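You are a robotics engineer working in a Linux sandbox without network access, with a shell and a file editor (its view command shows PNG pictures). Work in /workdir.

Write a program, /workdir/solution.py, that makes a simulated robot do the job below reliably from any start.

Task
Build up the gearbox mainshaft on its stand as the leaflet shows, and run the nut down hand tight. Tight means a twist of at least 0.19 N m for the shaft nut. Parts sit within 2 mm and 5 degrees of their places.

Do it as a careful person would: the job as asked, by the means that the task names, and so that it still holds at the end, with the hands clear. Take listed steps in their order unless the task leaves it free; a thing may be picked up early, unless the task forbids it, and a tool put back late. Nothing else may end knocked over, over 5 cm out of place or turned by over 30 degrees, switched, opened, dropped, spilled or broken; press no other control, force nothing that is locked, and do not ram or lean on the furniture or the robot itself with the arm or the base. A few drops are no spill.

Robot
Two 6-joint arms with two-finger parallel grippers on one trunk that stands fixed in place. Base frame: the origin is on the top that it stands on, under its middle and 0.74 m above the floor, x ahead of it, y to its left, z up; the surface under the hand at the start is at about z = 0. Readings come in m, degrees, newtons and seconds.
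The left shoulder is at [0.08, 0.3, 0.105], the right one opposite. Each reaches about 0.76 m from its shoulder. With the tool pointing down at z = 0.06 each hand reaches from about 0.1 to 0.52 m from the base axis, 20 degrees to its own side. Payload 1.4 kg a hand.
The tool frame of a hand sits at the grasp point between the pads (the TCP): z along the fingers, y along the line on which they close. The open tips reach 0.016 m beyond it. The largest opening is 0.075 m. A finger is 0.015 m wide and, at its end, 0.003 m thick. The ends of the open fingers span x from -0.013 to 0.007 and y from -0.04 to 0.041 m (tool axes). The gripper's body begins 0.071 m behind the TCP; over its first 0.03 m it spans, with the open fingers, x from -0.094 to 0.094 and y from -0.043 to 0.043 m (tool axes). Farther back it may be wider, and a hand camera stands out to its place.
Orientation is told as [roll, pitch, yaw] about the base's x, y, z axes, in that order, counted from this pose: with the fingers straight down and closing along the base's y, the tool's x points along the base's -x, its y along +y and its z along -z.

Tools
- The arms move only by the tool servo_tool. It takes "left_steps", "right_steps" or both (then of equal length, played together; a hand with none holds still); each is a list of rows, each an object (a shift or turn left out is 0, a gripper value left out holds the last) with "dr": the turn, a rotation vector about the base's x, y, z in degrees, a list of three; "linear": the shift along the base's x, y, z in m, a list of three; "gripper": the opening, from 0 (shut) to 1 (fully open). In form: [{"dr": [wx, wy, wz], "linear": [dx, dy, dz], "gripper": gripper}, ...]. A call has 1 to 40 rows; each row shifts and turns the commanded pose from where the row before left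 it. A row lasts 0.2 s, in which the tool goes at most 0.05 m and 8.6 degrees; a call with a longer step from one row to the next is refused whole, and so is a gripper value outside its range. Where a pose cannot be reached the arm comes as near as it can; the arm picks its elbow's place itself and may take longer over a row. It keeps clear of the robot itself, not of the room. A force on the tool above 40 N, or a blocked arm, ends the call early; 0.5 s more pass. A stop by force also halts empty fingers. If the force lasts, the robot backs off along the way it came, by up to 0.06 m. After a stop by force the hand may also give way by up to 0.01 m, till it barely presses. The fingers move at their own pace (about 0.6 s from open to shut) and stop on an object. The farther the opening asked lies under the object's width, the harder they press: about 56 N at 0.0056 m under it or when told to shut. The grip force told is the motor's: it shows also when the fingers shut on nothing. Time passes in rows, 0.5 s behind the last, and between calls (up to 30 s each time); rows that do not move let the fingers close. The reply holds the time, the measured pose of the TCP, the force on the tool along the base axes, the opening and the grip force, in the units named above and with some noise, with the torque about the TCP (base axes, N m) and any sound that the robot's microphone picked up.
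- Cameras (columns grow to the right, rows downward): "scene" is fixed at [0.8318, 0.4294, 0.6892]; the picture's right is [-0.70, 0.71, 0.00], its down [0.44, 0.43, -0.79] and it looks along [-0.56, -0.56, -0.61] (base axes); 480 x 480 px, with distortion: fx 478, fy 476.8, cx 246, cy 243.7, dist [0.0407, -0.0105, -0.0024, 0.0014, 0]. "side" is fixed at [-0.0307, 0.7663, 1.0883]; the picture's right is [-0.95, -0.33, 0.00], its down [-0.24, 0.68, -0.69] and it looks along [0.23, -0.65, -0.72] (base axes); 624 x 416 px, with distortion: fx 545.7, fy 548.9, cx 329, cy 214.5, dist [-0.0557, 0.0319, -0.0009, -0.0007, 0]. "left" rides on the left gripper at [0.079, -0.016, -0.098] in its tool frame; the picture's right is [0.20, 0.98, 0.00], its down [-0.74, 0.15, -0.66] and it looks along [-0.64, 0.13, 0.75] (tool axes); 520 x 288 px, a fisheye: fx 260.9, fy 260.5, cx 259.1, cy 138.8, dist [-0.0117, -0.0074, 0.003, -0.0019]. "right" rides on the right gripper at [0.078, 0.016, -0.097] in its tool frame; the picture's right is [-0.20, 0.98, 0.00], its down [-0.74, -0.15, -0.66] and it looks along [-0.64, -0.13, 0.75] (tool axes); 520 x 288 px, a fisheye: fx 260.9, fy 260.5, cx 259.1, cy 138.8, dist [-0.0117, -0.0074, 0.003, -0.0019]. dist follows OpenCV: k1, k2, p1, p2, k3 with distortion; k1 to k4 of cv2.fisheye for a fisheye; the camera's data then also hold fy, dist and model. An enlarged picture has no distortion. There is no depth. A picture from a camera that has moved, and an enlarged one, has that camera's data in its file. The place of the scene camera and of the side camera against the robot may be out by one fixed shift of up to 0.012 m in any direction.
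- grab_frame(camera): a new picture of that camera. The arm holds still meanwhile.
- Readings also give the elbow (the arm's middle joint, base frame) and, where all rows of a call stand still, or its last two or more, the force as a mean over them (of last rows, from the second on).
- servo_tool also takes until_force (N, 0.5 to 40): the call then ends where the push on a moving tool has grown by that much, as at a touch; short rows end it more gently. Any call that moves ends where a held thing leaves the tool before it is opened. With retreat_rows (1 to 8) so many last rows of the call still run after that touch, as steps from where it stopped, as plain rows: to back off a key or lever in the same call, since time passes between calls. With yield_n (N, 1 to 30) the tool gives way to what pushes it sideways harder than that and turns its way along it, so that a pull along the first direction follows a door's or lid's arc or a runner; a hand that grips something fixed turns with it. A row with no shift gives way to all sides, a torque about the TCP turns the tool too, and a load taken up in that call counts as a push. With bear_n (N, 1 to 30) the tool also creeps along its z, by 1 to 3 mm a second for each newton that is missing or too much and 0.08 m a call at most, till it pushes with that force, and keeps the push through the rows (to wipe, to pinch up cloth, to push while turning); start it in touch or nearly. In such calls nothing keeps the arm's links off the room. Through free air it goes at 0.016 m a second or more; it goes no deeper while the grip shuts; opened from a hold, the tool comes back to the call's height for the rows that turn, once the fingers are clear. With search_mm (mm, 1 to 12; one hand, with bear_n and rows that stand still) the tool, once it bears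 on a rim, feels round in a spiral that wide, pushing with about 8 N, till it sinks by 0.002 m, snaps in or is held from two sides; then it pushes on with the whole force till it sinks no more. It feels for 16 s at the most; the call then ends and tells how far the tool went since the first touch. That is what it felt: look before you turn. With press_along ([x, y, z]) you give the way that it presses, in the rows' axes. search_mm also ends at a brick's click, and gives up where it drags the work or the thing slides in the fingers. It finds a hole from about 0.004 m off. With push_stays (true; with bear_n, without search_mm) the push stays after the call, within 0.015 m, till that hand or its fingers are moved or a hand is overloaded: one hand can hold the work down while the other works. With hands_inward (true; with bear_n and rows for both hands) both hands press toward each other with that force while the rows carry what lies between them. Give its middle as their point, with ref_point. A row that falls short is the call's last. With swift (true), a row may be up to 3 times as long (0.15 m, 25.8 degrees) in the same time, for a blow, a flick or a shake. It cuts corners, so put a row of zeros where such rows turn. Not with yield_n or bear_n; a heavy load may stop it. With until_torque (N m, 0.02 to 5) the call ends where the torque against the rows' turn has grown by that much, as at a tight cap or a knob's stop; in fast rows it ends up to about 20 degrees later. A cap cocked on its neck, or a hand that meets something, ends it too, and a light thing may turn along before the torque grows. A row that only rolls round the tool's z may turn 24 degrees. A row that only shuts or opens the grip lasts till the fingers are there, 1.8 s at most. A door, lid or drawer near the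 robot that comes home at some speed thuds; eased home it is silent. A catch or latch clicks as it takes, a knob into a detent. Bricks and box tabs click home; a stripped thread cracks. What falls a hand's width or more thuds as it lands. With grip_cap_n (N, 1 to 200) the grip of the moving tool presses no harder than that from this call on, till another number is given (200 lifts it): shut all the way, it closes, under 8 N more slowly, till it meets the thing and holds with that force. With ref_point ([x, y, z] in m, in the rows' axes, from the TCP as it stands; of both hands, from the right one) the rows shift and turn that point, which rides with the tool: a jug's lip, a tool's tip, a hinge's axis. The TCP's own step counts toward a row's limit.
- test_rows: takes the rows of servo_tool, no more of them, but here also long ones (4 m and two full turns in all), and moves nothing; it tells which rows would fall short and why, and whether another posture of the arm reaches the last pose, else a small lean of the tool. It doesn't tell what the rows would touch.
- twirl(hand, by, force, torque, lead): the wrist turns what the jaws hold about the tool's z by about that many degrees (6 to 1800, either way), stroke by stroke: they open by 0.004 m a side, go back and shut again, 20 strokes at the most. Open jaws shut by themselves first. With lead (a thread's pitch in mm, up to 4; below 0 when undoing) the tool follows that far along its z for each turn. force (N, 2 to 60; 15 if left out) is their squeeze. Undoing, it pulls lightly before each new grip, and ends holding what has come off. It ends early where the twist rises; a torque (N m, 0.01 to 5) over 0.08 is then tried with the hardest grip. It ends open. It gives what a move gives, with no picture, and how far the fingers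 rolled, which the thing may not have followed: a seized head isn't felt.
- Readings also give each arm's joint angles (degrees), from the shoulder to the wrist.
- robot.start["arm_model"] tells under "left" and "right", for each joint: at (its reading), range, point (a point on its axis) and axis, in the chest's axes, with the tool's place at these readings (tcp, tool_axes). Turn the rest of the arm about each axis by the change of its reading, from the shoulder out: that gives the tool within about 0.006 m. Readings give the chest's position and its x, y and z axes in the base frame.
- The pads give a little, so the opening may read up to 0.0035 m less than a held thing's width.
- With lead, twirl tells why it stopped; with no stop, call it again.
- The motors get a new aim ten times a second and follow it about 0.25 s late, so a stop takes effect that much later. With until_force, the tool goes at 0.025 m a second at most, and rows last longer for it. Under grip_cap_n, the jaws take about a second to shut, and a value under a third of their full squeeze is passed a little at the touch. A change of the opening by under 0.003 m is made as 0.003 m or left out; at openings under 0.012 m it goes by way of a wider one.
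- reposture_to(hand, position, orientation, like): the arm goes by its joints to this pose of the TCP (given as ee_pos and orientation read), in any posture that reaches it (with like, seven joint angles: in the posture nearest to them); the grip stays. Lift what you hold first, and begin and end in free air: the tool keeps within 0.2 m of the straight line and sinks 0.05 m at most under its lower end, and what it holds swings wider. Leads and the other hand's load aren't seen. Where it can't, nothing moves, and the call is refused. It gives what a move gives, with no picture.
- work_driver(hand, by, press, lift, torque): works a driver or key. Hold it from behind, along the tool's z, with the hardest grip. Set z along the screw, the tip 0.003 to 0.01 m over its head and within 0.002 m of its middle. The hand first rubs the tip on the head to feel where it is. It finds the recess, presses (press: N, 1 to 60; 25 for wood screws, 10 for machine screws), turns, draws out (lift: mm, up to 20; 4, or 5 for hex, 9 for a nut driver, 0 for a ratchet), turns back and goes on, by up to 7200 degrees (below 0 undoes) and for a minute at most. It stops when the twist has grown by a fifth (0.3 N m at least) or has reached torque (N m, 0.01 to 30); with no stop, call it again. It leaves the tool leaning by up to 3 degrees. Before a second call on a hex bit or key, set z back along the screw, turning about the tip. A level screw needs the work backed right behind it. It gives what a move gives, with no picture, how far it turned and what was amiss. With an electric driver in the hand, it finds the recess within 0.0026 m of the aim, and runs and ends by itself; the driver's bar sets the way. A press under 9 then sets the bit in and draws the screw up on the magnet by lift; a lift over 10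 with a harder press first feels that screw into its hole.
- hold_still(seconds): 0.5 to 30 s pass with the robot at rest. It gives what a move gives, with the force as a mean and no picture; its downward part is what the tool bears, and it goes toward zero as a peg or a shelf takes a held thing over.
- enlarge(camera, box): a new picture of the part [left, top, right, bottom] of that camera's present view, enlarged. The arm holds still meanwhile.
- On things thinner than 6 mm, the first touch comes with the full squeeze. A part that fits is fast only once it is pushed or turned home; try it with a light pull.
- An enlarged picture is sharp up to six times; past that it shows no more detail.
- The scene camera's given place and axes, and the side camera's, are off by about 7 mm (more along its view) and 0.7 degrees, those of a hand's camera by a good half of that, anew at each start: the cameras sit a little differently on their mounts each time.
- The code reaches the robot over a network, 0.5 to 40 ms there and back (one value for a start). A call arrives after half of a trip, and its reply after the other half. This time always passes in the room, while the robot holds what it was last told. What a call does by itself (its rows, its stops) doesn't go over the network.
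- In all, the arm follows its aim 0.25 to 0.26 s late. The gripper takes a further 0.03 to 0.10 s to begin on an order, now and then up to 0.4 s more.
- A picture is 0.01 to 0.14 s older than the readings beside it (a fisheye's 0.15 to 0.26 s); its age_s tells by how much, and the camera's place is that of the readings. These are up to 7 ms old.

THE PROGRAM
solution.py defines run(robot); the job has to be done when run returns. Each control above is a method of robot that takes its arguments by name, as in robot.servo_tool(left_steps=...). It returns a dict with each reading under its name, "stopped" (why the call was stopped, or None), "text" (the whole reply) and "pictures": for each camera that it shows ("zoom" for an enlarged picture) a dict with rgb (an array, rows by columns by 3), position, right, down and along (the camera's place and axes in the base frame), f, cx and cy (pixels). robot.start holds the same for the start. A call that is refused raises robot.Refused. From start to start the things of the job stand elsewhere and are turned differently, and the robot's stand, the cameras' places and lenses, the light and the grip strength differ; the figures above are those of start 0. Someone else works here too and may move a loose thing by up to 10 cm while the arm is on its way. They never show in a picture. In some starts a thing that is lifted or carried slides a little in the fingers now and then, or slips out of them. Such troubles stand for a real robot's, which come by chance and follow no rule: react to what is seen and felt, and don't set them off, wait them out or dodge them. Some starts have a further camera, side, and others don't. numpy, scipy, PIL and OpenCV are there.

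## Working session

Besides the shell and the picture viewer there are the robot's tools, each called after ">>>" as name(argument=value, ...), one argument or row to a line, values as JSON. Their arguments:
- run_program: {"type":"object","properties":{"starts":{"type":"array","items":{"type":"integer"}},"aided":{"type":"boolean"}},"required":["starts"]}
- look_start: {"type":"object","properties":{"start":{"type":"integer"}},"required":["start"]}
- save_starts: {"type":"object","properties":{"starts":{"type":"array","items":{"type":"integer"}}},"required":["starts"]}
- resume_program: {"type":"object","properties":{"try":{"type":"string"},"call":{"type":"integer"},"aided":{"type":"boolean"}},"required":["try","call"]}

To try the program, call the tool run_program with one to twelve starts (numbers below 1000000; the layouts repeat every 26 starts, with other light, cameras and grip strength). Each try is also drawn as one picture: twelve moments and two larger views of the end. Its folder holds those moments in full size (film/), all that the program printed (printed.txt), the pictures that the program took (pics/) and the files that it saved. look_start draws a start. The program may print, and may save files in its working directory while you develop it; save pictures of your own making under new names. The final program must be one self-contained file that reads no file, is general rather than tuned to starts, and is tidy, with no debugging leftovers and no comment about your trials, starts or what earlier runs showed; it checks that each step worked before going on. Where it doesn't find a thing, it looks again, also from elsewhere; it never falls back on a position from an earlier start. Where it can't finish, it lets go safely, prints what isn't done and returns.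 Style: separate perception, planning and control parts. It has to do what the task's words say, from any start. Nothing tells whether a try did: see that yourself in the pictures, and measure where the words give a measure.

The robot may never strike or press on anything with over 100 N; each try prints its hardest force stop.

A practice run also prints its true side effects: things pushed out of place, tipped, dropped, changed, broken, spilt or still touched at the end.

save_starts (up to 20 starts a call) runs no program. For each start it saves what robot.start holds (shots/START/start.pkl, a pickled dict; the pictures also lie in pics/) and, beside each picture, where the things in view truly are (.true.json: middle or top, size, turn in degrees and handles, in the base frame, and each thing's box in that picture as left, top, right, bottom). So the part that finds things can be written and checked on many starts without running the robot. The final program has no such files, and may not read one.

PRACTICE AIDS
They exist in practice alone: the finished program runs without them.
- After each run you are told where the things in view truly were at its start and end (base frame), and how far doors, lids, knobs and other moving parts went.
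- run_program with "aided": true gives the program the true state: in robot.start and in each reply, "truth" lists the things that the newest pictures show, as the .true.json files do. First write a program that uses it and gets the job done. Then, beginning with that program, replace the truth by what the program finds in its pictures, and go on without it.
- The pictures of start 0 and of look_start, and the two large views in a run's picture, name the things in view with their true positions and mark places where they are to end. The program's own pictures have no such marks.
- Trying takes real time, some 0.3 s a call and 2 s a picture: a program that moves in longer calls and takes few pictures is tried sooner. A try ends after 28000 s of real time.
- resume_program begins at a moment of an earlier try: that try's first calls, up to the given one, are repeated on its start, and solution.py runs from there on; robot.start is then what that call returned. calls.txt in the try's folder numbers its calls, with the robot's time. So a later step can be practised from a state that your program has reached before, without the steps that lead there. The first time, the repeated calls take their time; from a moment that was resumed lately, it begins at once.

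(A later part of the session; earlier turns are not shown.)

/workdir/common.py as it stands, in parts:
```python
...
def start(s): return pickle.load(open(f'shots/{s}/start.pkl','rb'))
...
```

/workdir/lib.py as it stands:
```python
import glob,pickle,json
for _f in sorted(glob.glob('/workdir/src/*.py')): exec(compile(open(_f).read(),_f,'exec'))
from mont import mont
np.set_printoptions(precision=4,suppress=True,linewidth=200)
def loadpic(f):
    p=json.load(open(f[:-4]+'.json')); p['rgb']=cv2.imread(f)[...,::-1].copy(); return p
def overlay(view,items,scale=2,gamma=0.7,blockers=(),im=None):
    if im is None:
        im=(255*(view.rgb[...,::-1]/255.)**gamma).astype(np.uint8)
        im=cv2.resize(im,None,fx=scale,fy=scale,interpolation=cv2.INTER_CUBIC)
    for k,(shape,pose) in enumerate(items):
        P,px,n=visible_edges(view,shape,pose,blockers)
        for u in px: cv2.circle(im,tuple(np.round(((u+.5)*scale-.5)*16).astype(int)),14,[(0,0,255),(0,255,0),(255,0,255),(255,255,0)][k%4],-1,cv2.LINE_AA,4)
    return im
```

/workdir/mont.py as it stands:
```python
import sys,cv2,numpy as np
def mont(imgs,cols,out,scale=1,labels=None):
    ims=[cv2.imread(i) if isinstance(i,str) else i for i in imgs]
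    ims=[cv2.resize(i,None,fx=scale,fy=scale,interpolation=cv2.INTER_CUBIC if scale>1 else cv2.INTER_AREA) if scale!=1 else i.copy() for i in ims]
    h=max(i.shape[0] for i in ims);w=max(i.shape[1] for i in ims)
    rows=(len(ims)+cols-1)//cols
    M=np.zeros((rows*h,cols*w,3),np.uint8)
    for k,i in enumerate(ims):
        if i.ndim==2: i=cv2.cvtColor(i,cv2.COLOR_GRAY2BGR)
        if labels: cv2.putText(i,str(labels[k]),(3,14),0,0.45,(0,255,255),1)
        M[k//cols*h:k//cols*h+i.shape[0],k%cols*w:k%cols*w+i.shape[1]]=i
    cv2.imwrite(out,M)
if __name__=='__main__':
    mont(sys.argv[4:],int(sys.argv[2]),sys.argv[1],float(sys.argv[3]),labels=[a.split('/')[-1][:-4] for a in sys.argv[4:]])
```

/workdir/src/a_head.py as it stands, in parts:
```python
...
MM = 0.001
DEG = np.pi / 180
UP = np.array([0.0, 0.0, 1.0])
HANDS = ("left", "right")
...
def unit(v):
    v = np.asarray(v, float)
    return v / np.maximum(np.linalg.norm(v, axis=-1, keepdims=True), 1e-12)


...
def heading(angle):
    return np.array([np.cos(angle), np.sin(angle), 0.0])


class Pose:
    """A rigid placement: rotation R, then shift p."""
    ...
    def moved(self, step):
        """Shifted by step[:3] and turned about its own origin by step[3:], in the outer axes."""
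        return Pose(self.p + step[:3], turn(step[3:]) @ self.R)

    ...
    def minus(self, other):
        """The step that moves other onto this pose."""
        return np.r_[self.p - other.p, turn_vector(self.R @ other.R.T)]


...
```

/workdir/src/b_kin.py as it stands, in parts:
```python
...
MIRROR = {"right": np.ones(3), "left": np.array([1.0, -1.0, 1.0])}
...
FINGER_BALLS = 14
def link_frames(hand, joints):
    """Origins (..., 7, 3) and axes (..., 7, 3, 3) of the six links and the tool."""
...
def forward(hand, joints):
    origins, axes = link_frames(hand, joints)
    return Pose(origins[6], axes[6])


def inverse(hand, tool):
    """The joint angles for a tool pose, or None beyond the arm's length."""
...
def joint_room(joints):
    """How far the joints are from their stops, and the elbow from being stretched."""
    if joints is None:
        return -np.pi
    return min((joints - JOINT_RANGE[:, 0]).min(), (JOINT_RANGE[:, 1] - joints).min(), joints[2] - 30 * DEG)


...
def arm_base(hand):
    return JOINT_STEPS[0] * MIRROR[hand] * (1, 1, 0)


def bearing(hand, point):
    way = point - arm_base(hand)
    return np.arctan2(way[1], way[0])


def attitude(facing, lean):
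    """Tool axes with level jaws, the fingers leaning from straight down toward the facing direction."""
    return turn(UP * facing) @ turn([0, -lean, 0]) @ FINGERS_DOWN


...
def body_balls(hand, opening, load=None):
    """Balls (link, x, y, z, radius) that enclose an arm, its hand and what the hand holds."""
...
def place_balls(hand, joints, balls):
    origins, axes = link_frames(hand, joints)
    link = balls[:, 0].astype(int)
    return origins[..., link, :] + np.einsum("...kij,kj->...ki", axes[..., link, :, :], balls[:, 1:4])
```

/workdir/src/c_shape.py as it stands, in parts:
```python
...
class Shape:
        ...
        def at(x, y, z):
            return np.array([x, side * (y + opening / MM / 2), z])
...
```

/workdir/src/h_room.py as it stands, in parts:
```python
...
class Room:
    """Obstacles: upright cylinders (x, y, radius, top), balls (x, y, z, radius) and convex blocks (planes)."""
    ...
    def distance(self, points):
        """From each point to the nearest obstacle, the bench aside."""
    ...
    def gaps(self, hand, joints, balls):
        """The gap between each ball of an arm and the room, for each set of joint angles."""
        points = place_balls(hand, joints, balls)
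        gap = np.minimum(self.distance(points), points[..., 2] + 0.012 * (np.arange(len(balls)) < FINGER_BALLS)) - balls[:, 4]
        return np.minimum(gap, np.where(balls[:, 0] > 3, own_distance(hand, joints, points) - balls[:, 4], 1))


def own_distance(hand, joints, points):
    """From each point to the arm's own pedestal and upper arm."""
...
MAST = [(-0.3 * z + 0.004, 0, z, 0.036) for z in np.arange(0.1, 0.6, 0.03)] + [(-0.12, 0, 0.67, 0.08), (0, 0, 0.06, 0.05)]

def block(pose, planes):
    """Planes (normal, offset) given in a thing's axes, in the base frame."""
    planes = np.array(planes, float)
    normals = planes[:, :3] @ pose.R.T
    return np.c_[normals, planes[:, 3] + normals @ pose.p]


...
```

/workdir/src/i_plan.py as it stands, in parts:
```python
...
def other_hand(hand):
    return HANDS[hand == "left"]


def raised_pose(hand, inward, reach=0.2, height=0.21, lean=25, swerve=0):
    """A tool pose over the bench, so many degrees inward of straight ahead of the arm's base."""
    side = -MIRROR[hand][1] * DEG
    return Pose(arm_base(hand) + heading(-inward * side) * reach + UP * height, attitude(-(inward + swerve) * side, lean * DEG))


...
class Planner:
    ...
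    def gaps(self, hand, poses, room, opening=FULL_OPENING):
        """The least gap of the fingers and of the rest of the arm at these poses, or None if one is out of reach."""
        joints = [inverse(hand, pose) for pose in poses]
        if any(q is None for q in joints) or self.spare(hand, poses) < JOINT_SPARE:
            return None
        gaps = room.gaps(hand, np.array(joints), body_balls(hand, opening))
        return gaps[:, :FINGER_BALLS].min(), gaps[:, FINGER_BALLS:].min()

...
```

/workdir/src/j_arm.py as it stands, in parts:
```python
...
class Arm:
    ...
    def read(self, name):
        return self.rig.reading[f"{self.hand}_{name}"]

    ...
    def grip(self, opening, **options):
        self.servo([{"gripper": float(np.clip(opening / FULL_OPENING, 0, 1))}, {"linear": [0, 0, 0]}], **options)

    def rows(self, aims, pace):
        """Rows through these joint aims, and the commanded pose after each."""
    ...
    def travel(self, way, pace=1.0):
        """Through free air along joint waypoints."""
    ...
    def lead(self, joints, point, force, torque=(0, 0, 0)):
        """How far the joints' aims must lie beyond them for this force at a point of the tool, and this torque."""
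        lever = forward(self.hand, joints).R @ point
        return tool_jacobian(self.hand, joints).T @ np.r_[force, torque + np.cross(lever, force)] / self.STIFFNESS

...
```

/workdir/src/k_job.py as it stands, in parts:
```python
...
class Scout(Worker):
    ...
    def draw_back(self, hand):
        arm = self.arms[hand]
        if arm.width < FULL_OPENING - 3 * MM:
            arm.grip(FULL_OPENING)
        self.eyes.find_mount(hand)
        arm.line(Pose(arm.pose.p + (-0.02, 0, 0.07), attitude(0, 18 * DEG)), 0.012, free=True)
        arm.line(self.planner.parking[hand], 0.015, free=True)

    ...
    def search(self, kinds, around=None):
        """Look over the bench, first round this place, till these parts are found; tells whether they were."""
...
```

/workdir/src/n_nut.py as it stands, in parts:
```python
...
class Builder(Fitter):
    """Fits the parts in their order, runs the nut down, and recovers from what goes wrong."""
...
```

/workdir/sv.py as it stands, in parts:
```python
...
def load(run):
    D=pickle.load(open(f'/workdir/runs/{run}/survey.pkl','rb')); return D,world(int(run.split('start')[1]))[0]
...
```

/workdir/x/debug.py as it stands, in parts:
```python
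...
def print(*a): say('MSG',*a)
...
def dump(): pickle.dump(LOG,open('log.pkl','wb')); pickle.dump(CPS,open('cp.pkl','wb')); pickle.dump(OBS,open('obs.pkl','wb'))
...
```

```bash
cd /workdir && ls runs/*/self.pkl; grep -l "self.pkl\|selfxy" t*.py; cat $(grep -l "self.pkl" t*.py | tail -1) | head -50; sed -n 195p runs/025_start8/calls.txt; python3 - <<'E'
import pickle,glob,collections,re
for f in glob.glob('/workdir/runs/*/self.pkl'):
    D=pickle.load(open(f,'rb')); print(f,len(D),collections.Counter(re.sub(r'[-\d.]+','N',t.split('(row')[-1].split(';')[0])[:70] for h,q,t in D))
E
```

```text
runs/015_start1/self.pkl
t29.py
t30.py
from lib import *
import re,collections
D=pickle.load(open('runs/015_start1/self.pkl','rb'))
print(collections.Counter(re.sub(r'[-\d.]+','#',t)[:130] for h,qs,t in D).most_common(8))
X=[];Y=[];H=[]
for h,qs,t in D:
    m=re.search(r'fall short: rows? (\d+)',t); k=int(m.group(1))-1 if m else len(qs)
    if m and k<9: continue
    if m: X.append(qs[k]);Y.append(1);H.append(h)
    X.append(qs[k-1]);Y.append(0);H.append(h)
X=np.array(X);Y=np.array(Y);H=np.array(H); print(len(X),Y.sum())
room=Room([],MAST)
G=np.array([room.gaps(h,q,body_balls(h,.075)) for h,q in zip(H,X)])
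g=G.min(1)/MM
print('fail gap pct',np.percentile(g[Y==1],[0,10,50,90,99,100]),'ok',np.percentile(g[Y==0],[0,10,50,90]))
print(collections.Counter(G[Y==1].argmin(1).tolist()))
pickle.dump((X,Y,H),open('selfxy.pkl','wb'))
for i in np.flatnonzero(Y==1)[np.argsort(-g[Y==1])][:25]:
    B=body_balls(H[i],.075); P=place_balls(H[i],X[i],B); O,A=link_frames(H[i],X[i]); cam=P[19]
    print(H[i],np.round(X[i]/DEG),round(g[i]),G[i].argmin(),'cam r,z',np.round(np.r_[np.hypot(*(cam-arm_base(H[i]))[:2]),cam[2]]/MM),'in link1',np.round(A[1].T@(cam-O[1])/MM),'tcp',np.round(O[6]/MM))
195 228.8 s servo_tool
/workdir/runs/015_start1/self.pkl 700 Counter({'every row is in reach': 474, " N: the arm would meet the robot's body": 226})
```

View /workdir/runs/025_start8/film.png

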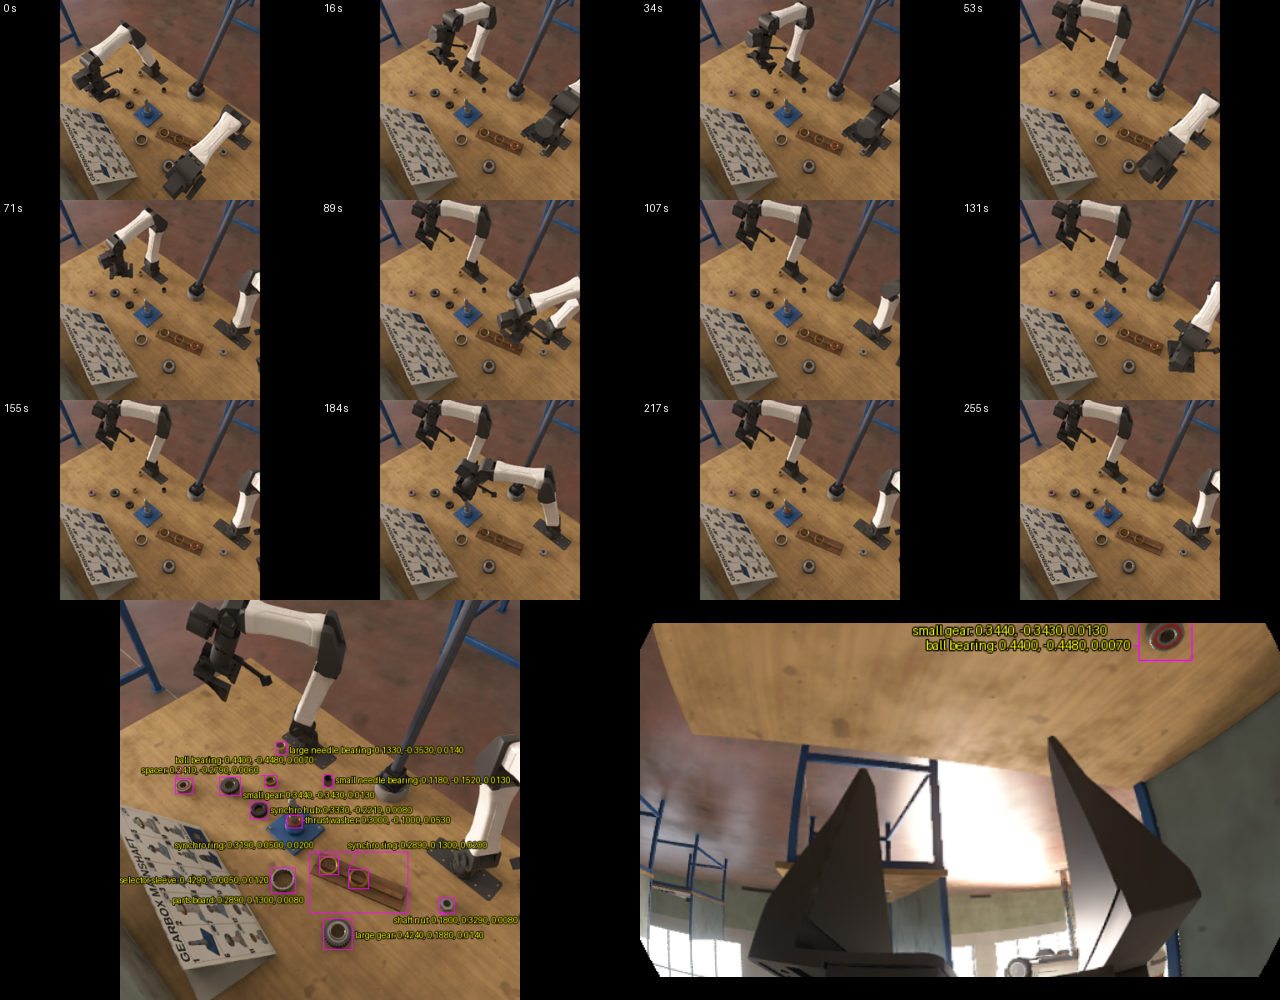

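```bash
cd /workdir && python3 t30.py 2>&1 | tail -28 | cut -c1-170 | head -12; python3 - <<'E'
from lib import *
import re
D=pickle.load(open('runs/015_start1/self.pkl','rb'))
print([t for h,q,t in D if 'short' in t][:3])
L=pickle.load(open('runs/025_start8/log.pkl','rb'))
for e in L:
    if 186<=e['n']<=197:
        G=Room([],MAST).gaps('right',e['aim'],body_balls('right',e['width'])); print(e['n'],np.round(e['q']/DEG,1),np.round(e['aim']/DEG,1),np.round(e['w'],1),np.round(G[14:]/MM)[:12],np.round(G[:14].min()/MM))
E
```

```text
0.025 fail [-22. -16.  -1.  11.  15.  30.] edge ok [-22. -12.   4.  16.  36.]
0.03 fail [-22. -16.  -2.  11.  15.  30.] edge ok [-22. -12.   3.  16.  36.]
0.035 fail [-22. -16.  -3.  11.  15.  30.] edge ok [-22. -12.   1.  16.  36.]
0.04 fail [-22. -16.  -7.   7.  15.  26.] edge ok [-22. -13.  -2.  13.  32.]
0.045 fail [-23. -18.  -9.   4.  10.  21.] edge ok [-22. -15.  -5.   9.  27.]
mast fail [-21. -21. -19. -15. -14. -14. -13. -13. -13. -12. -10. -10. -10. -10. -10.  -9.  -9.  -8.  -8.  -8.  -8.  -8.  -8.  -8.  -7.  -7.  -7.  -6.  -6.  -5.  -4.  -4.
   0.   1.   1.   2.   4.   6.   7.] 
ok [-16. -12. -12. -10.  -9.  -8.  -7.  -6.  -6.  -6.  -5.  -5.  -5.  -5.  -5.  -5.  -4.  -4.  -4.  -3.  -3.  -2.  -2.  -2.  -2.  -2.  -2.  -1.  -1.  -1.  -0.  -0.   0.  
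   2.   2.   2.   2.   3.   3.   3.   4.   4.   5.   5.   5.   6.   7.   7.   7.   8.   8.   8.  10.  10.  11.  11.  11.  12.  13.  14.  14.  15.  16.  17.  18.  18.  18.
8 [  6.  -8.  48. -46.  17.] fail [11. 11. 11. 11. 11. 13.] ok [-12.  -5.  -4.  -3.  -2.  -2.]
9 [  6.  -8. -48. -46.  17.] fail [12. 15. 15. 19. 22. 30.] ok [-6. -3. -3. -2. -1. -1.]
10 [  6. -38.  46. -44.  18.] fail [7.] ok [ 13.  27.  71. 107.]
["right hand would fall short: row 29, 30, 31, 32, 33, 34, 35, 36, 37, 38 (row 29: the arm would meet the robot's body; short by 0.005 m and 0.0 degrees; no clear posture reaches the last pose from here; it does with the tool turned by [-19.0, -20.0, -12.0] degrees about the base axes)", "left hand would fall short: row 37, 38 (row 37: the arm would meet the robot's body; short by 0.005 m and 2.0 degrees; no clear posture reaches the last pose from here)", "right hand would fall short: row 31, 32, 33, 34, 35, 36, 37, 38 (row 31: the arm would meet the robot's body; short by 0.008 m and 3.0 degrees; no clear posture reaches the last pose from here)"]
187 [-57.3 -13.3 138.   73.3  83.6  35.9] [-57.2 -13.7 139.   72.2  82.7  36.2] [ 0.1 -0.3  0.8 -0.   0.   0.1] [ 26.  60.  57.  84.  57.  44.  51.  56.  74. 134. 206. 308.] 1.0
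189 [-57.7 -13.4 138.3  72.6  83.4  35.8] [-58.2 -13.7 139.2  71.6  82.6  34.4] [ 1.2 -1.2  1.7  0.   0.1 -0. ] [ 27.  59.  58.  84.  57.  40.  48.  54.  74. 134. 206. 308.] 2.0
191 [-57.4 -12.5 141.1  68.9  82.9  35.7] [-56.8 -12.1 142.4  67.6  83.   35.6] [ 1.4 -1.4  2.7 -0.   0.1  0. ] [ 20.  54.  53.  72.  50.  35.  43.  48.  66. 116. 188. 315.] 2.0
192 [-57.4 -12.5 141.4  68.6  83.1  35.7] [-56.5 -12.1 142.8  67.   84.2  35.6] [ 1.7 -0.8  3.3  0.   0.1  0. ] [ 19.  53.  53.  70.  49.  33.  41.  46.  65. 114. 186. 315.] 2.0
193 [-56.9 -12.5 141.5  68.2  83.1  35.7] [-56.2 -12.1 143.   66.8  84.4  35.6] [ 0.1 -1.1  2.7  0.   0.1  0. ] [ 19.  53.  53.  69.  49.  32.  40.  46.  64. 113. 185. 315.] 2.0
194 [-57.1 -12.5 141.6  68.1  83.1  35.8] [-57.7 -12.1 143.2  66.8  84.4  35.4] [ 2.2 -0.1  3.4 -0.   0.1  0. ] [ 18.  52.  53.  69.  48.  31.  39.  45.  64. 112. 185. 315.] 1.0
195 [-57.1 -12.5 141.7  68.   83.1  35.8] [-57.1 -12.5 141.7  68.   83.1  35.8] [ 2.4 -0.4  3.8 -0.   0.1  0. ] [ 23.  57.  55.  76.  53.  37.  45.  50.  68. 120. 192. 313.] 3.0
196 [-57.  -12.5 141.2  67.2  79.7  36.9] [-57.1 -12.5 141.7  68.   83.1  35.8] [ 7.1 -2.2  9.1 -0.1  0.7  0.2] [ 23.  57.  55.  76.  53.  37.  45.  50.  68. 120. 192. 313.] -5.0
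```

```bash
cd /workdir && cat > x/self.py <<'E'
import pickle,re
def run(robot):
    F=Builder(robot); seed=int(robot.start['left_ee_pos'][0]*1e4+robot.start['right_ee_pos'][2]*1e7); rng=np.random.default_rng(seed); out=[]
    for h in HANDS: F.draw_back(h)
    def gap(h,q,o):
        B=body_balls(h,o); P=place_balls(h,q,B)
        room=Room([(*arm_base(other_hand(h))[:2],.06,.15)],MAST)
        return (np.minimum(room.distance(P),np.where(B[:,0]>3,own_distance(h,q,P),1))-B[:,4]).min(-1)
    for h in HANDS:
      F.arms[other_hand(h)].travel([inverse(other_hand(h),raised_pose(other_hand(h),-40,.22,.25))]); F.arms[h].travel([inverse(h,raised_pose(h,0,.22,.25))])
      for o in (.075,.045):
        arm=F.arms[h]; s=MIRROR[h][1]; arm.grip(o)
        for k in range(420):
            mode='own' if k%7<4 else 'push' if k%7==4 else 'other' if k%7==5 else 'mast'
            while 1:
                if mode=='own':
                    az=rng.uniform(-1.4,1.4); P=Pose(arm_base(h)+heading(az)*rng.uniform(.08,.24)+UP*rng.uniform(.015,.12),attitude(az+rng.uniform(-1.7,1.7),rng.uniform(-.7,.6)))
                    E=P.moved(np.r_[unit(-heading(az)+rng.normal(0,.4,3))*.06,rng.normal(0,.04,3)])
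                elif mode=='push':
                    az=rng.uniform(-.3,1)*s; P=Pose(arm_base(h)+heading(az)*rng.uniform(.22,.3)+UP*rng.uniform(.08,.12),attitude(az+rng.uniform(-1,1),rng.uniform(.2,.7)))
                    q=inverse(h,P)
                    if q is None: continue
                    E=forward(h,q+arm.lead(q,np.array([.012,0,.03]),-UP*50))
                else:
                    c=arm_base(other_hand(h)) if mode=='other' else np.zeros(3); a=rng.uniform(-1.6,1.6)
                    p=c+heading(a)*rng.uniform(.07,.2)+UP*rng.uniform(.015,.08); P=Pose(p,attitude(bearing(h,p)+rng.uniform(-1.2,1.2),rng.uniform(0,.8)))
                    E=P.moved(np.r_[unit(-heading(a)+rng.normal(0,.3,3))*.06,rng.normal(0,.04,3)])
                q,e=inverse(h,P),inverse(h,E)
                if min(joint_room(q),joint_room(e))>1*DEG and gap(h,q,o)>.008 and gap(h,e,o)<-.012: break
            az=q[0]*s; up=inverse(h,Pose(P.p+UP*.06+(heading(az)*.08 if mode=='own' else heading(0)*.06),P.R))
            if joint_room(up)<0: up=q
            mid=inverse(h,Pose(arm_base(h)+heading(az*.7)*.3+UP*.16,attitude(az*.7,.3)))
            qs=np.vstack([np.linspace(arm.aim,mid,4)[1:],np.linspace(mid,up,5)[1:],np.linspace(up,q,4)[1:],np.linspace(q,e,31)[1:]]); last=arm.command; rows=[]
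            for x in qs:
                T=forward(h,x); d=T.minus(last); last=T; rows.append({'linear':d[:3].tolist(),'dr':(d[3:]/DEG).tolist()})
            try: t=robot.test_rows(**{h+'_steps':rows})['text']
            except robot.Refused: continue
            out.append((h,mode,arm.width,qs,t,F.arms[other_hand(h)].joints))
    pickle.dump(out,open('self.pkl','wb'))
E
python3 build.py x/self.py
```

```text
2332 lines
UNKNOWN ATTR pkl
```

>>> run_program(
  starts=[1,4],
)

```text
start 1: the program ran to its end; ended at 105 s after 1704 calls; force stops 0; side effects: none; picture: runs/026_start1/film.png
truly, at the start (base frame, m): thrust washer middle [0.244, 0.272, 0.019], turned -114.0 degrees; large needle bearing middle [0.097, -0.115, 0.014], turned -39.0 degrees; large gear middle [0.13, -0.001, 0.014], turned 38.0 degrees; synchro ring middle [0.209, 0.195, 0.02], turned -114.0 degrees; synchro hub middle [0.354, -0.161, 0.008], turned 88.0 degrees; selector sleeve middle [0.382, 0.086, 0.012], turned 53.0 degrees; synchro ring middle [0.174, 0.118, 0.02], turned -114.0 degrees; small needle bearing middle [0.274, -0.137, 0.013], turned -97.0 degrees; small gear middle [0.277, -0.275, 0.013], turned -65.0 degrees; spacer middle [0.466, -0.265, 0.006], turned -123.0 degrees; ball bearing middle [0.164, -0.206, 0.007], turned 2.0 degrees; shaft nut middle [0.34, 0.256, 0.008], turned -38.0 degrees; parts board middle [0.209, 0.195, 0.008], turned -114.0 degrees; leaflet middle [0.552, 0.095, 0.133], turned -88.0 degrees
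truly, at the end (base frame, m): thrust washer middle [0.244, 0.272, 0.019], turned -114.0 degrees; large needle bearing middle [0.097, -0.115, 0.014], turned -39.0 degrees; large gear middle [0.13, -0.001, 0.014], turned 38.0 degrees; synchro ring middle [0.209, 0.195, 0.02], turned -114.0 degrees; synchro hub middle [0.354, -0.161, 0.008], turned 88.0 degrees; selector sleeve middle [0.382, 0.086, 0.012], turned 53.0 degrees; synchro ring middle [0.174, 0.118, 0.02], turned -114.0 degrees; small needle bearing middle [0.274, -0.137, 0.013], turned -97.0 degrees; small gear middle [0.277, -0.275, 0.013], turned -65.0 degrees; spacer middle [0.466, -0.265, 0.006], turned -123.0 degrees; ball bearing middle [0.164, -0.206, 0.007], turned 2.0 degrees; shaft nut middle [0.34, 0.256, 0.008], turned -38.0 degrees; parts board middle [0.209, 0.195, 0.008], turned -114.0 degrees

start 4: the program ran to its end; ended at 40 s after 1704 calls; force stops 0; side effects: none; picture: runs/026_start4/film.png
truly, at the start (base frame, m): thrust washer middle [0.247, 0.209, 0.019], turned -103.0 degrees; large needle bearing middle [0.306, -0.423, 0.014], turned 39.0 degrees; large gear middle [0.093, 0.084, 0.014], turned 97.0 degrees; synchro ring middle [0.228, 0.126, 0.02], turned -103.0 degrees; synchro hub middle [0.229, -0.428, 0.008], turned -142.0 degrees; selector sleeve middle [0.376, 0.226, 0.012], turned -164.0 degrees; synchro ring middle [0.208, 0.043, 0.02], turned -103.0 degrees; small needle bearing middle [0.399, -0.401, 0.013], turned -5.0 degrees; small gear middle [0.307, -0.28, 0.013], turned -111.0 degrees; spacer middle [0.199, -0.099, 0.006], turned -64.0 degrees; ball bearing middle [0.421, -0.168, 0.007], turned -79.0 degrees; shaft nut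 middle [0.437, -0.065, 0.008], turned 152.0 degrees; parts board middle [0.228, 0.126, 0.008], turned -103.0 degrees; leaflet middle [0.586, -0.021, 0.133], turned -90.0 degrees
truly, at the end (base frame, m): thrust washer middle [0.247, 0.209, 0.019], turned -103.0 degrees; large needle bearing middle [0.306, -0.423, 0.014], turned 39.0 degrees; large gear middle [0.093, 0.084, 0.014], turned 97.0 degrees; synchro ring middle [0.228, 0.126, 0.02], turned -103.0 degrees; synchro hub middle [0.229, -0.428, 0.008], turned -142.0 degrees; selector sleeve middle [0.376, 0.226, 0.012], turned -164.0 degrees; synchro ring middle [0.208, 0.043, 0.02], turned -103.0 degrees; small needle bearing middle [0.399, -0.401, 0.013], turned -5.0 degrees; small gear middle [0.307, -0.28, 0.013], turned -111.0 degrees; spacer middle [0.199, -0.099, 0.006], turned -64.0 degrees; ball bearing middle [0.421, -0.168, 0.007], turned -79.0 degrees; shaft nut middle [0.437, -0.065, 0.008], turned 152.0 degrees; parts board middle [0.228, 0.126, 0.008], turned -103.0 degrees; leaflet middle [0.586, -0.021, 0.133], turned -90.0 degrees
```

```bash
cd /workdir && cat > t40.py <<'E'
from lib import *
import re,collections
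D=sum([pickle.load(open(f'runs/026_start{s}/self.pkl','rb')) for s in (1,4)],[])
B=[];OK=[];cnt=collections.Counter()
for h,mode,w,qs,t,oq in D:
    m=re.search(r'\(row (\d+): ([^;]*); short by ([\d.]+) m and ([\d.]+)',t)
    if not m: OK.append((h,mode,w,qs[-1],oq)); cnt[mode,'ok']+=1; continue
    k=int(m.group(1))-1
    if 'body' not in m.group(2): cnt[mode,m.group(2)[:12]]+=1; continue
    if k<11: cnt[mode,'early']+=1; continue
    step=np.linalg.norm(forward(h,qs[k]).p-forward(h,qs[k-1]).p); back=float(m.group(3))/step
    cnt[mode,'hit']+=1; B.append((h,mode,w,qs[k]+(qs[k-1]-qs[k])*min(back,3),oq,back,float(m.group(3))))
print(sorted(cnt.items())); print(np.percentile([b[5] for b in B],[0,10,50,90,100]),np.percentile([b[6] for b in B],[0,10,50,90,100]))
pickle.dump((B,OK),open('selfb.pkl','wb'))
import matplotlib; matplotlib.use('Agg'); import matplotlib.pyplot as plt
E
sed -i '$d' t40.py; python3 t40.py; python3 -c "import matplotlib" ; ls runs/025_start8/pics | sed -n 1,8p; ls runs/025_start8/film
```

```text
[(('mast', 'early'), 13), (('mast', 'hit'), 442), (('mast', 'ok'), 22), (('mast', 'the arm woul'), 3), (('other', 'early'), 88), (('other', 'hit'), 216), (('other', 'ok'), 6), (('other', 'the arm woul'), 170), (('own', 'early'), 118), (('own', 'hit'), 1478), (('own', 'ok'), 324), (('push', 'hit'), 451), (('push', 'ok'), 29)]
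[0.3487 1.0187 1.9804 2.497  3.0882] [0.003 0.003 0.004 0.006 0.011]
000_left.json
000_left.png
000_right.json
000_right.png
000_scene.json
000_scene.png
000_side.json
000_side.png
00_0s.png
01_16s.png
02_34s.png
03_53s.png
04_71s.png
05_89s.png
06_107s.png
07_131s.png
08_155s.png
09_184s.png
10_217s.png
11_255s.pngTraceback (most recent call last):
  File "<string>", line 1, in <module>
    import matplotlib
ModuleNotFoundError: No module named 'matplotlib'
```

```bash
cd /workdir && python3 - <<'E'
import cv2,numpy as np,glob
a=cv2.imread('runs/025_start8/film/11_255s.png'); print(a.shape)
s=a.shape[0]/480
ims=[cv2.resize(a[0:int(240*s),int(50*s):int(290*s)],(600,600),interpolation=cv2.INTER_CUBIC)]
b=cv2.imread('runs/025_start8/pics/000_side.png'); 
if b is not None: ims.append(cv2.resize(b,(900,600),interpolation=cv2.INTER_CUBIC))
cv2.imwrite('v/a.png',(255*(np.hstack(ims)/255.)**.7).astype(np.uint8))
E
```

```text
(400, 640, 3)
```

View /workdir/v/a.png

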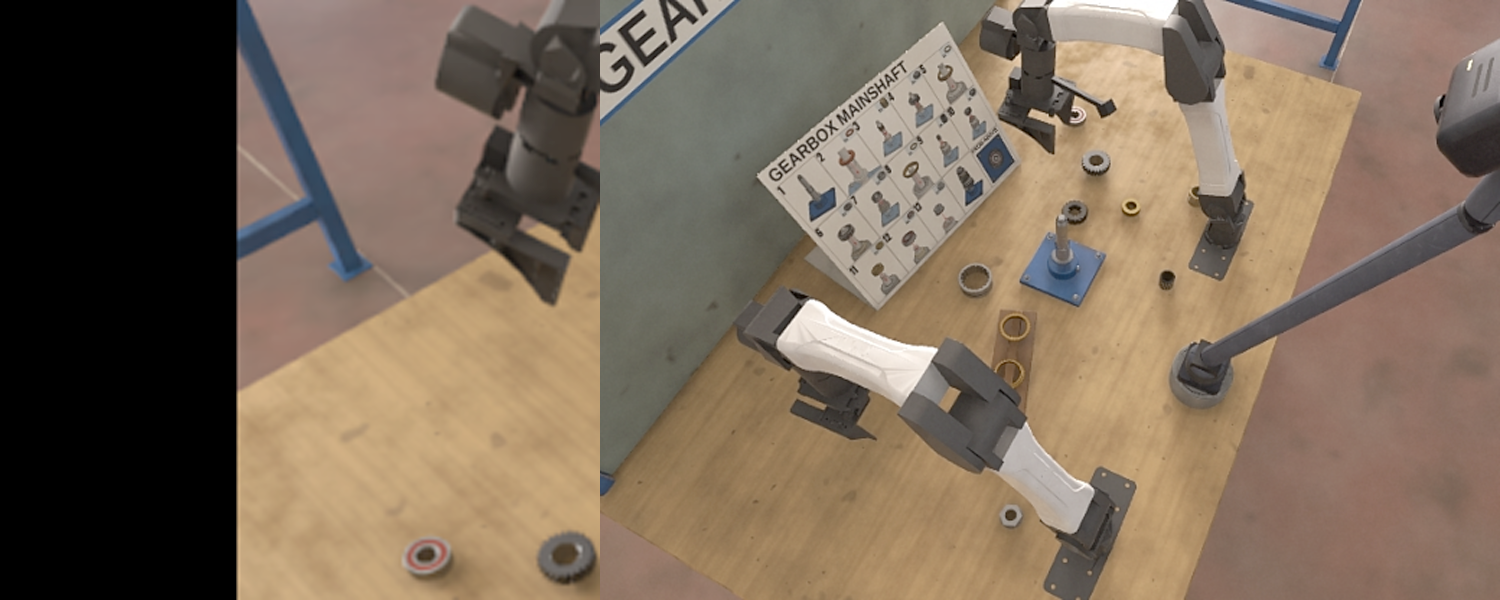

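```bash
cd /workdir && cat > t41.py <<'E'
from lib import *
from scipy.optimize import least_squares
import sys
B,OK=pickle.load(open('selfb.pkl','rb'))
H=[b[0] for b in B]+[o[0] for o in OK]; mode=np.array([b[1] for b in B]+[o[1] for o in OK]); W=np.array([b[2] for b in B]+[o[2] for o in OK])/MM
Q=np.array([b[3] for b in B]+[o[3] for o in OK]); OQ=np.array([b[4] for b in B]+[o[4] for o in OK]); hit=np.arange(len(Q))<len(B)
O,A=link_frames('right',Q); O=O/MM; OO,OA=link_frames('left',OQ); OO=OO/MM
finger0=np.array([(2,2,10,5),(-4,2,9,5),(-12,6,-20,15),(-8,11,-46,17),(-38,9,-44,15),(-70,9,-56,15)],float)
hand0=np.array([(-14,-30,-88,22),(-14,30,-88,22),(-72,-30,-88,22),(-72,30,-88,22),(-44,0,-130,36),(87,17,-111,20),(55,13,-120,11)],float)
# boxes: centre, half, radius
box0=np.array([[0,0,0,30,95,10,5],[0,0,30,25,25,30,12],[5,0,-10,25,25,30,12],[0,0,130,15,15,130,20],[0,0,0,1,1,50,45]],float)
mast0=np.array([4,-.3,30.])
def unpack(x):
    i=0;o=[]
    for a in (finger0,hand0,box0,mast0): o.append(x[i:i+a.size].reshape(a.shape)); i+=a.size
    return o
x0=np.concatenate([a.ravel() for a in (finger0,hand0,box0,mast0)])
def sdbox(p,b):
    d=abs(p-b[:3])-abs(b[3:6]); return np.linalg.norm(np.maximum(d,0),axis=-1)+np.minimum(d.max(-1),0)-b[6]
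def gaps(x):
    f,h,bx,m=unpack(x); L=[];R=[]
    for s in (1,-1):
        l=np.broadcast_to(f[:,:3],(len(Q),len(f),3)).copy(); l[...,1]=s*(l[...,1]+W[:,None]/2); L.append(l); R.append(f[:,3])
    L.append(np.broadcast_to(h[:,:3],(len(Q),len(h),3))); R.append(h[:,3]); L=np.concatenate(L,1); R=np.concatenate(R)
    P=O[:,6,None]+np.einsum('nij,nkj->nki',A[:,6],L); base=np.array([60,-300,0.]); G=[]
    loc=lambda O,A,k:np.einsum('nkj,nji->nki',P-O[:,k,None],A[:,k])
    G+=[sdbox(P-base,bx[0]),sdbox(P-base,bx[1]),sdbox(loc(O,A,0),bx[2]),sdbox(loc(O,A,1),bx[3])]
    M=np.array([1,-1,1]); G+=[sdbox(P*M-base,bx[0]),sdbox(P*M-base,bx[1]),sdbox(loc(OO,OA,0)*M,bx[2]),sdbox(loc(OO,OA,1)*M,bx[3])]
    G+=[sdbox(P,bx[4]),np.hypot((P[...,0]-m[0]-m[1]*P[...,2])/np.hypot(1,m[1]),P[...,1])-m[2]]
    return np.stack(G,-1)-R[:,None]
def res(x,T):
    G=gaps(x).reshape(len(Q),-1); g=G.min(1); g=g-T*np.log(np.exp(-(G-g[:,None])/T).sum(1))
    r=np.where(hit,g,np.minimum(g,0)); reg=(x-x0)*np.r_[np.full(finger0.size+hand0.size,.5),np.full(box0.size,.1),.1,20,.1]
    return np.r_[r,reg]
if __name__=='__main__':
    x=x0.copy()
    for T,fs in ((3,8),(.7,3)):
        x=least_squares(res,x,args=(T,),loss='soft_l1',f_scale=fs,max_nfev=14,diff_step=None,x_scale=np.r_[np.ones(len(x)-2),.01,1]).x
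        G=gaps(x); g=G.min((1,2))
        for m in ('own','push','other','mast'): print(T,m,np.percentile(g[hit&(mode==m)],[0,2,10,50,90,98,100]).round(1))
    pickle.dump(x,open('selfx.pkl','wb'))
    for a in unpack(x): print(a.round(1))
    k=G.reshape(len(Q),-1).argmin(1); T=np.zeros(G.shape[1:],int); np.add.at(T.reshape(-1),k[hit],1); print(T)
E
time timeout 560 python3 t41.py
```

```text
3 own [-11.9  -6.7  -2.3   0.9   3.8   6.3  18.7]
3 push [-5.  -2.1 -0.5  2.2  4.4  6.1 10. ]
3 other [-6.4 -4.  -1.6  1.6  5.1  6.9  9.2]
3 mast [-8.6 -5.9 -2.9  0.9  3.9  9.8 18. ]
0.7 own [-14.8  -7.2  -2.8   0.1   2.7   4.7  15. ]
0.7 push [-5.3 -2.5 -1.1  1.8  4.   5.2  9.1]
0.7 other [-9.5 -4.  -2.2  0.4  3.4  4.9  6.5]
0.7 mast [-8.3 -5.3 -2.7  0.   3.4  8.3 18.5]
[[  4.5   1.8   3.2   3.7]
 [-10.9   0.4   1.3   6. ]
 [  2.2   9.6 -32.5   6.4]
 [ -4.   14.4 -65.7  14.4]
 [-33.8   4.  -32.1  12.5]
 [-73.7  10.8 -64.2  21. ]]
[[ -11.5  -31.3  -82.4   18.7]
 [ -16.1   27.4  -82.3   18. ]
 [ -82.   -29.6 -112.8   39.5]
 [ -84.9   31.1  -94.5   26.9]
 [ -39.1   -2.9 -148.2   49. ]
 [  80.3   19.4 -126.6   18.9]
 [  52.8   11.1 -118.3    8.2]]
[[-11.7   2.8  44.8  23.8  78.9  -0.   32.5]
 [  0.8   8.7  36.8  25.3  35.6  34.3   6.9]
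 [ 16.8   0.4  -2.5  21.9  57.5  39.4 -10.9]
 [  6.6   1.2 128.7   5.1   0.9 131.3  37.6]
 [ -0.5  -0.5  -8.2  -0.    0.3  41.8  56.2]]
[49.1 -0.4 19.3]
[[102   0   0  25  21   0   0   0  90   4]
 [ 26   0   0   2  66   0   0   0  89  10]
 [ 27   0   0  98  21   0   0   0  57   0]
 [  6   0   0 187   8   0   1   0   9  22]
 [ 15   0   0  12  50   0   0   0  21   1]
 [  4   0   0   0   3   0   6   1   4  36]
 [ 70   2   0  59   1   0   0   0   1   0]
 [ 17   0   0   3  18   0   0   0  12   1]
 [ 25   0   0 135   0   0   0   0   4   0]
 [  9   0   1 223   0   0   0   0   0   0]
 [ 20   0   0   3   8   0   0   0   2   0]
 [  1   0   0   1   3   0   0   0   0   7]
 [  0   0   0  29   0   0   0   0   0   0]
 [  0   0   0   7   0   0   0   0   0   0]
 [  0   0   0   1   0   0   0   1   2  12]
 [  0   0   0   0   0   0   0   5   0  14]
 [  0   0   0   4   0   0   0   0   0   3]
 [  4   0  40 769   4   0   0   0   3  38]
 [  0   0   0   0   0   0   0   0   0   1]]
real	1m33.331s
user	1m30.142s
sys	0m5.108s
```

```bash
cd /workdir && python3 - <<'E'
s=open('t41.py').read()
import re
s=re.sub(r"finger0=np.array\(.*\n","finger0=np.array([(4.5,1.8,6,4),(-8,.4,4,6),(2,9.6,-32,7),(-4,14,-66,14),(-34,4,-30,12),(-72,10,-62,20),(2,5,-12,5)],float)\n",s,1)
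s=re.sub(r"hand0=np.array\(.*\n","hand0=np.array([(-13,-30,-82,18),(-13,30,-82,18),(-82,-30,-98,28),(-82,30,-98,28),(-39,0,-148,48),(80,19,-127,19),(78,17,-105,12)],float)\n",s,1)
s=re.sub(r"box0=np.array\(.*\n","box0=np.array([[0,0,30,30,97,35,12],[0,0,0,1,1,1,1],[10,0,-2,10,35,25,5],[6,0,128,5,1,131,37],[0,0,0,0,0,35,56]],float)\n",s,1)
s=s.replace("mast0=np.array([4,-.3,30.])","mast0=np.array([20,-.3,25.])").replace("((3,8),(.7,3))","((1.5,4),(.4,2.5))").replace("max_nfev=14","max_nfev=25")
open('t41.py','w').write(s)
E
time timeout 570 python3 t41.py
```

```text
1.5 own [-18.   -7.6  -2.7   0.2   2.8   5.3  19.2]
1.5 push [-5.2 -2.4 -1.   1.8  4.   5.1  9.1]
1.5 other [-7.6 -4.1 -2.1  0.8  4.   5.8  7.2]
1.5 mast [-8.7 -5.7 -2.7  0.4  3.3  8.7 18.6]
0.4 own [-18.   -8.2  -3.   -0.    2.5   5.   17.8]
0.4 push [-5.2 -2.6 -1.1  1.7  3.8  5.2  9.3]
0.4 other [-8.2 -4.2 -2.2  0.6  3.7  5.6  6.6]
0.4 mast [-8.9 -6.1 -2.9  0.   3.   8.  18.4]
[[  3.9   2.2   5.4   2.3]
 [-10.7   0.4   1.    6.4]
 [  1.7  12.2 -41.2   7.1]
 [ -3.9  14.7 -66.3  13.6]
 [-32.6   4.2 -28.7  10.7]
 [-71.    8.9 -67.2  25.6]
 [  6.5   7.7 -12.5   0.2]]
[[ -11.7  -32.1  -80.7   17.9]
 [ -14.3   28.7  -80.    16. ]
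 [ -86.3  -30.2 -107.2   33.5]
 [ -83.8   31.6  -98.6   29.7]
 [ -43.4   -1.4 -151.6   51.9]
 [  80.2   19.5 -127.9   19.4]
 [  69.1   12.7 -105.9   11. ]]
[[ -1.2   2.5  24.5  14.8  81.1  21.2  29.9]
 [  0.   -0.   -0.    1.    1.    1.    1. ]
 [ 12.1   1.1   0.5  15.9  45.   27.4   3.5]
 [ 12.9   1.2 127.4   0.    1.6 131.6  36.3]
 [ -0.4  -0.3   0.1  -0.    0.3  35.1  55.7]]
[42.8 -0.4 19.5]
[[102   0   0  10  16   0   0   0  67   1]
 [ 26   0   0   2  63   0   0   0  95   2]
 [ 12   0   0  91  17   0   0   0  49   0]
 [  2   0   0 169   4   0   1   0   7  15]
 [ 14   0   0  11  47   0   0   0  26   0]
 [  7   0   0   4   3   0  15   1   5  39]
 [ 18   0   1  40  11   0   0   0  38   0]
 [ 65   0   0  29   1   0   0   0   0   0]
 [ 17   0   0   6  19   0   0   0  14   0]
 [ 16   0   0 125   0   0   0   0   4   0]
 [  3   0   2 188   0   0   0   0   0   0]
 [ 16   0   0   3   8   0   0   0   2   0]
 [  7   0   0   1   3   0   0   0   0  10]
 [ 15   0   0  73   0   0   0   0   0   0]
 [  0   0   0  27   0   0   0   0   0   0]
 [  0   0   0   5   0   0   0   0   0   0]
 [  0   0   0   0   0   0   0   0   2   8]
 [  0   0   0   0   0   0   2   2   0  13]
 [  0   0   0   2   0   0   0   0   0   4]
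 [  4   0  36 747   3   0   0   0   1  37]
 [  3   0   6  22   1   0   0   0   2   2]]<stdin>:3: DeprecationWarning: 'count' is passed as positional argument
<stdin>:4: DeprecationWarning: 'count' is passed as positional argument
<stdin>:5: DeprecationWarning: 'count' is passed as positional argument

real	3m57.231s
user	3m47.879s
sys	0m13.492s
```

```bash
cd /workdir && python3 - <<'E'
def sub(p,a,b):
    s=open(p).read(); assert s.count(a)>=1,(p,a); open(p,'w').write(s.replace(a,b))
s=open('src/h_room.py').read()
a=s.index("        gap = np.minimum(self.distance(points), points"); b=s.index("def block(pose")
s=s[:a]+'''        return np.minimum(self.distance(points), points[..., 2] + 0.012 * (np.arange(len(balls)) < FINGER_BALLS)) - balls[:, 4]


def box_distance(points, middle, half, rounding):
    """From points to a box with rounded edges; the box is given in mm."""
    outside = abs(points - np.array(middle) * MM) - np.array(half) * MM
    return np.linalg.norm(np.maximum(outside, 0), axis=-1) + np.minimum(outside.max(-1), 0) - rounding * MM


def trunk_distance(points):
    """From points to the arms' feet and to the mast between them, with the berth that the robot gives them."""
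    x, y, z = np.moveaxis(points, -1, 0)
    return np.min([box_distance(np.stack([x, abs(y), z], -1), (59, 298, 24), (15, 81, 21), 30), box_distance(points, (0, 0, 0), (0, 0, 35), 56),
                   np.hypot((x - 0.043 + 0.38 * z) * 0.935, y) - 0.02 - 0.05 * z], 0)


def self_gap(hand, joints, opening):
    """How much nearer the robot would let the hand come to its trunk and to its own arm, for each set of joint angles."""
    finger = [(4, 2, 5.4, 2.3), (-10.7, 0.4, 1, 6.4), (6.5, 7.7, -12.5, 0.2), (1.7, 12, -41, 7), (-4, 15, -66, 13.6), (-33, 4, -29, 11), (-71, 9, -67, 26)]
    side = MIRROR[hand][1]
    balls = [(6, x, s * (opening / 2 / MM + y), z, r) for x, y, z, r in finger for s in (1, -1)]
    balls += [(6, x, y, z, r) for x, z, r in ((-13, -80, 17), (-85, -103, 32)) for y in (-31, 31)]
    balls = np.array(balls + [(6, -43, 0, -152, 52), (6, 80, 19.5 * side, -128, 19.4), (6, 69, 13 * side, -106, 11)]) * (1, MM, MM, MM, MM)
    points, (origins, axes) = place_balls(hand, joints, balls), link_frames(hand, joints)
    waist, upper_arm = ((points - origins[..., None, k, :]) @ axes[..., k, :, :] for k in (0, 1))
    return (np.min([trunk_distance(points), box_distance(waist, (12, 0, 0), (16, 45, 27), 3.5),
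                    box_distance(upper_arm, (13, 0, 127), (0, 1.6, 132), 36.3)], 0) - balls[:, 4]).min(-1)


MAST = [(-0.3 * z + 0.004, 0, z, 0.036) for z in np.arange(0.16, 0.6, 0.03)] + [(-0.12, 0, 0.67, 0.08)]


'''+s[b:]
open('src/h_room.py','w').write(s)
E
cat > t42.py <<'E'
from lib import *
import t41
B,OK=t41.B,t41.OK
print(t41.unpack(pickle.load(open('selfx.pkl','rb')))[3].round(3))
g=np.array([self_gap(b[0],b[3],b[2]) for b in B])/MM; m=np.array([b[1] for b in B])
for k in ('own','push','other','mast'): print(k,np.percentile(g[m==k],[0,2,10,50,90,98,100]).round(1))
for s,h,a,b in ((8,'right',186,197),(7,'right',738,745),(2,'right',200,206)):
  for e in pickle.load(open(f'runs/025_start{s}/log.pkl','rb')):
    if a<=e['n']<=b: print(s,e['n'],'aim %.0f read %.0f true %.0f'%tuple(self_gap(h,q,e['width'])/MM for q in (e['aim'],e['q'],inverse(h,Pose(e['p'],e['R'])))),np.round(e['w'][:3],1))
E
python3 t42.py
```

```text
[42.756 -0.395 19.503]
own [-17.9  -8.2  -3.6  -0.3   2.4   4.8  21.7]
push [-5.4 -2.8 -1.3  1.8  3.7  4.8  8.2]
other [-7.7 -4.1 -1.7  0.9  4.6  6.4  8.3]
mast [-21.6 -15.3 -10.9  -1.8   1.1   3.9  16.9]
8 187 aim 3 read 3 true -1 [ 0.1 -0.3  0.8]
8 189 aim 3 read 4 true -1 [ 1.2 -1.2  1.7]
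8 191 aim 1 read 3 true -2 [ 1.4 -1.4  2.7]
8 192 aim 0 read 3 true -2 [ 1.7 -0.8  3.3]
8 193 aim 0 read 3 true -1 [ 0.1 -1.1  2.7]
8 194 aim -2 read 3 true -2 [ 2.2 -0.1  3.4]
8 195 aim 3 read 3 true -2 [ 2.4 -0.4  3.8]
8 196 aim -7 read -1 true -4 [ 7.1 -2.2  9.1]
7 739 aim 6 read 6 true 2 [-1.   0.5  1.9]
7 741 aim 1 read 5 true 2 [-0.1 -0.5  2.4]
7 742 aim -1 read 5 true 2 [ 0.  -0.5  1.8]
7 743 aim 5 read 5 true 2 [0.4 0.4 2.9]
7 744 aim 6 read 6 true 4 [-0.9 -0.7  1.5]
2 200 aim 15 read 48 true 44 [-0.8  0.3 19.2]
2 202 aim 13 read 45 true 41 [-1.  -0.2 18.9]
2 204 aim 11 read 44 true 40 [-2.2 -0.9 24.2]
2 206 aim 11 read 42 true 38 [-4.   1.1 20.9]
```

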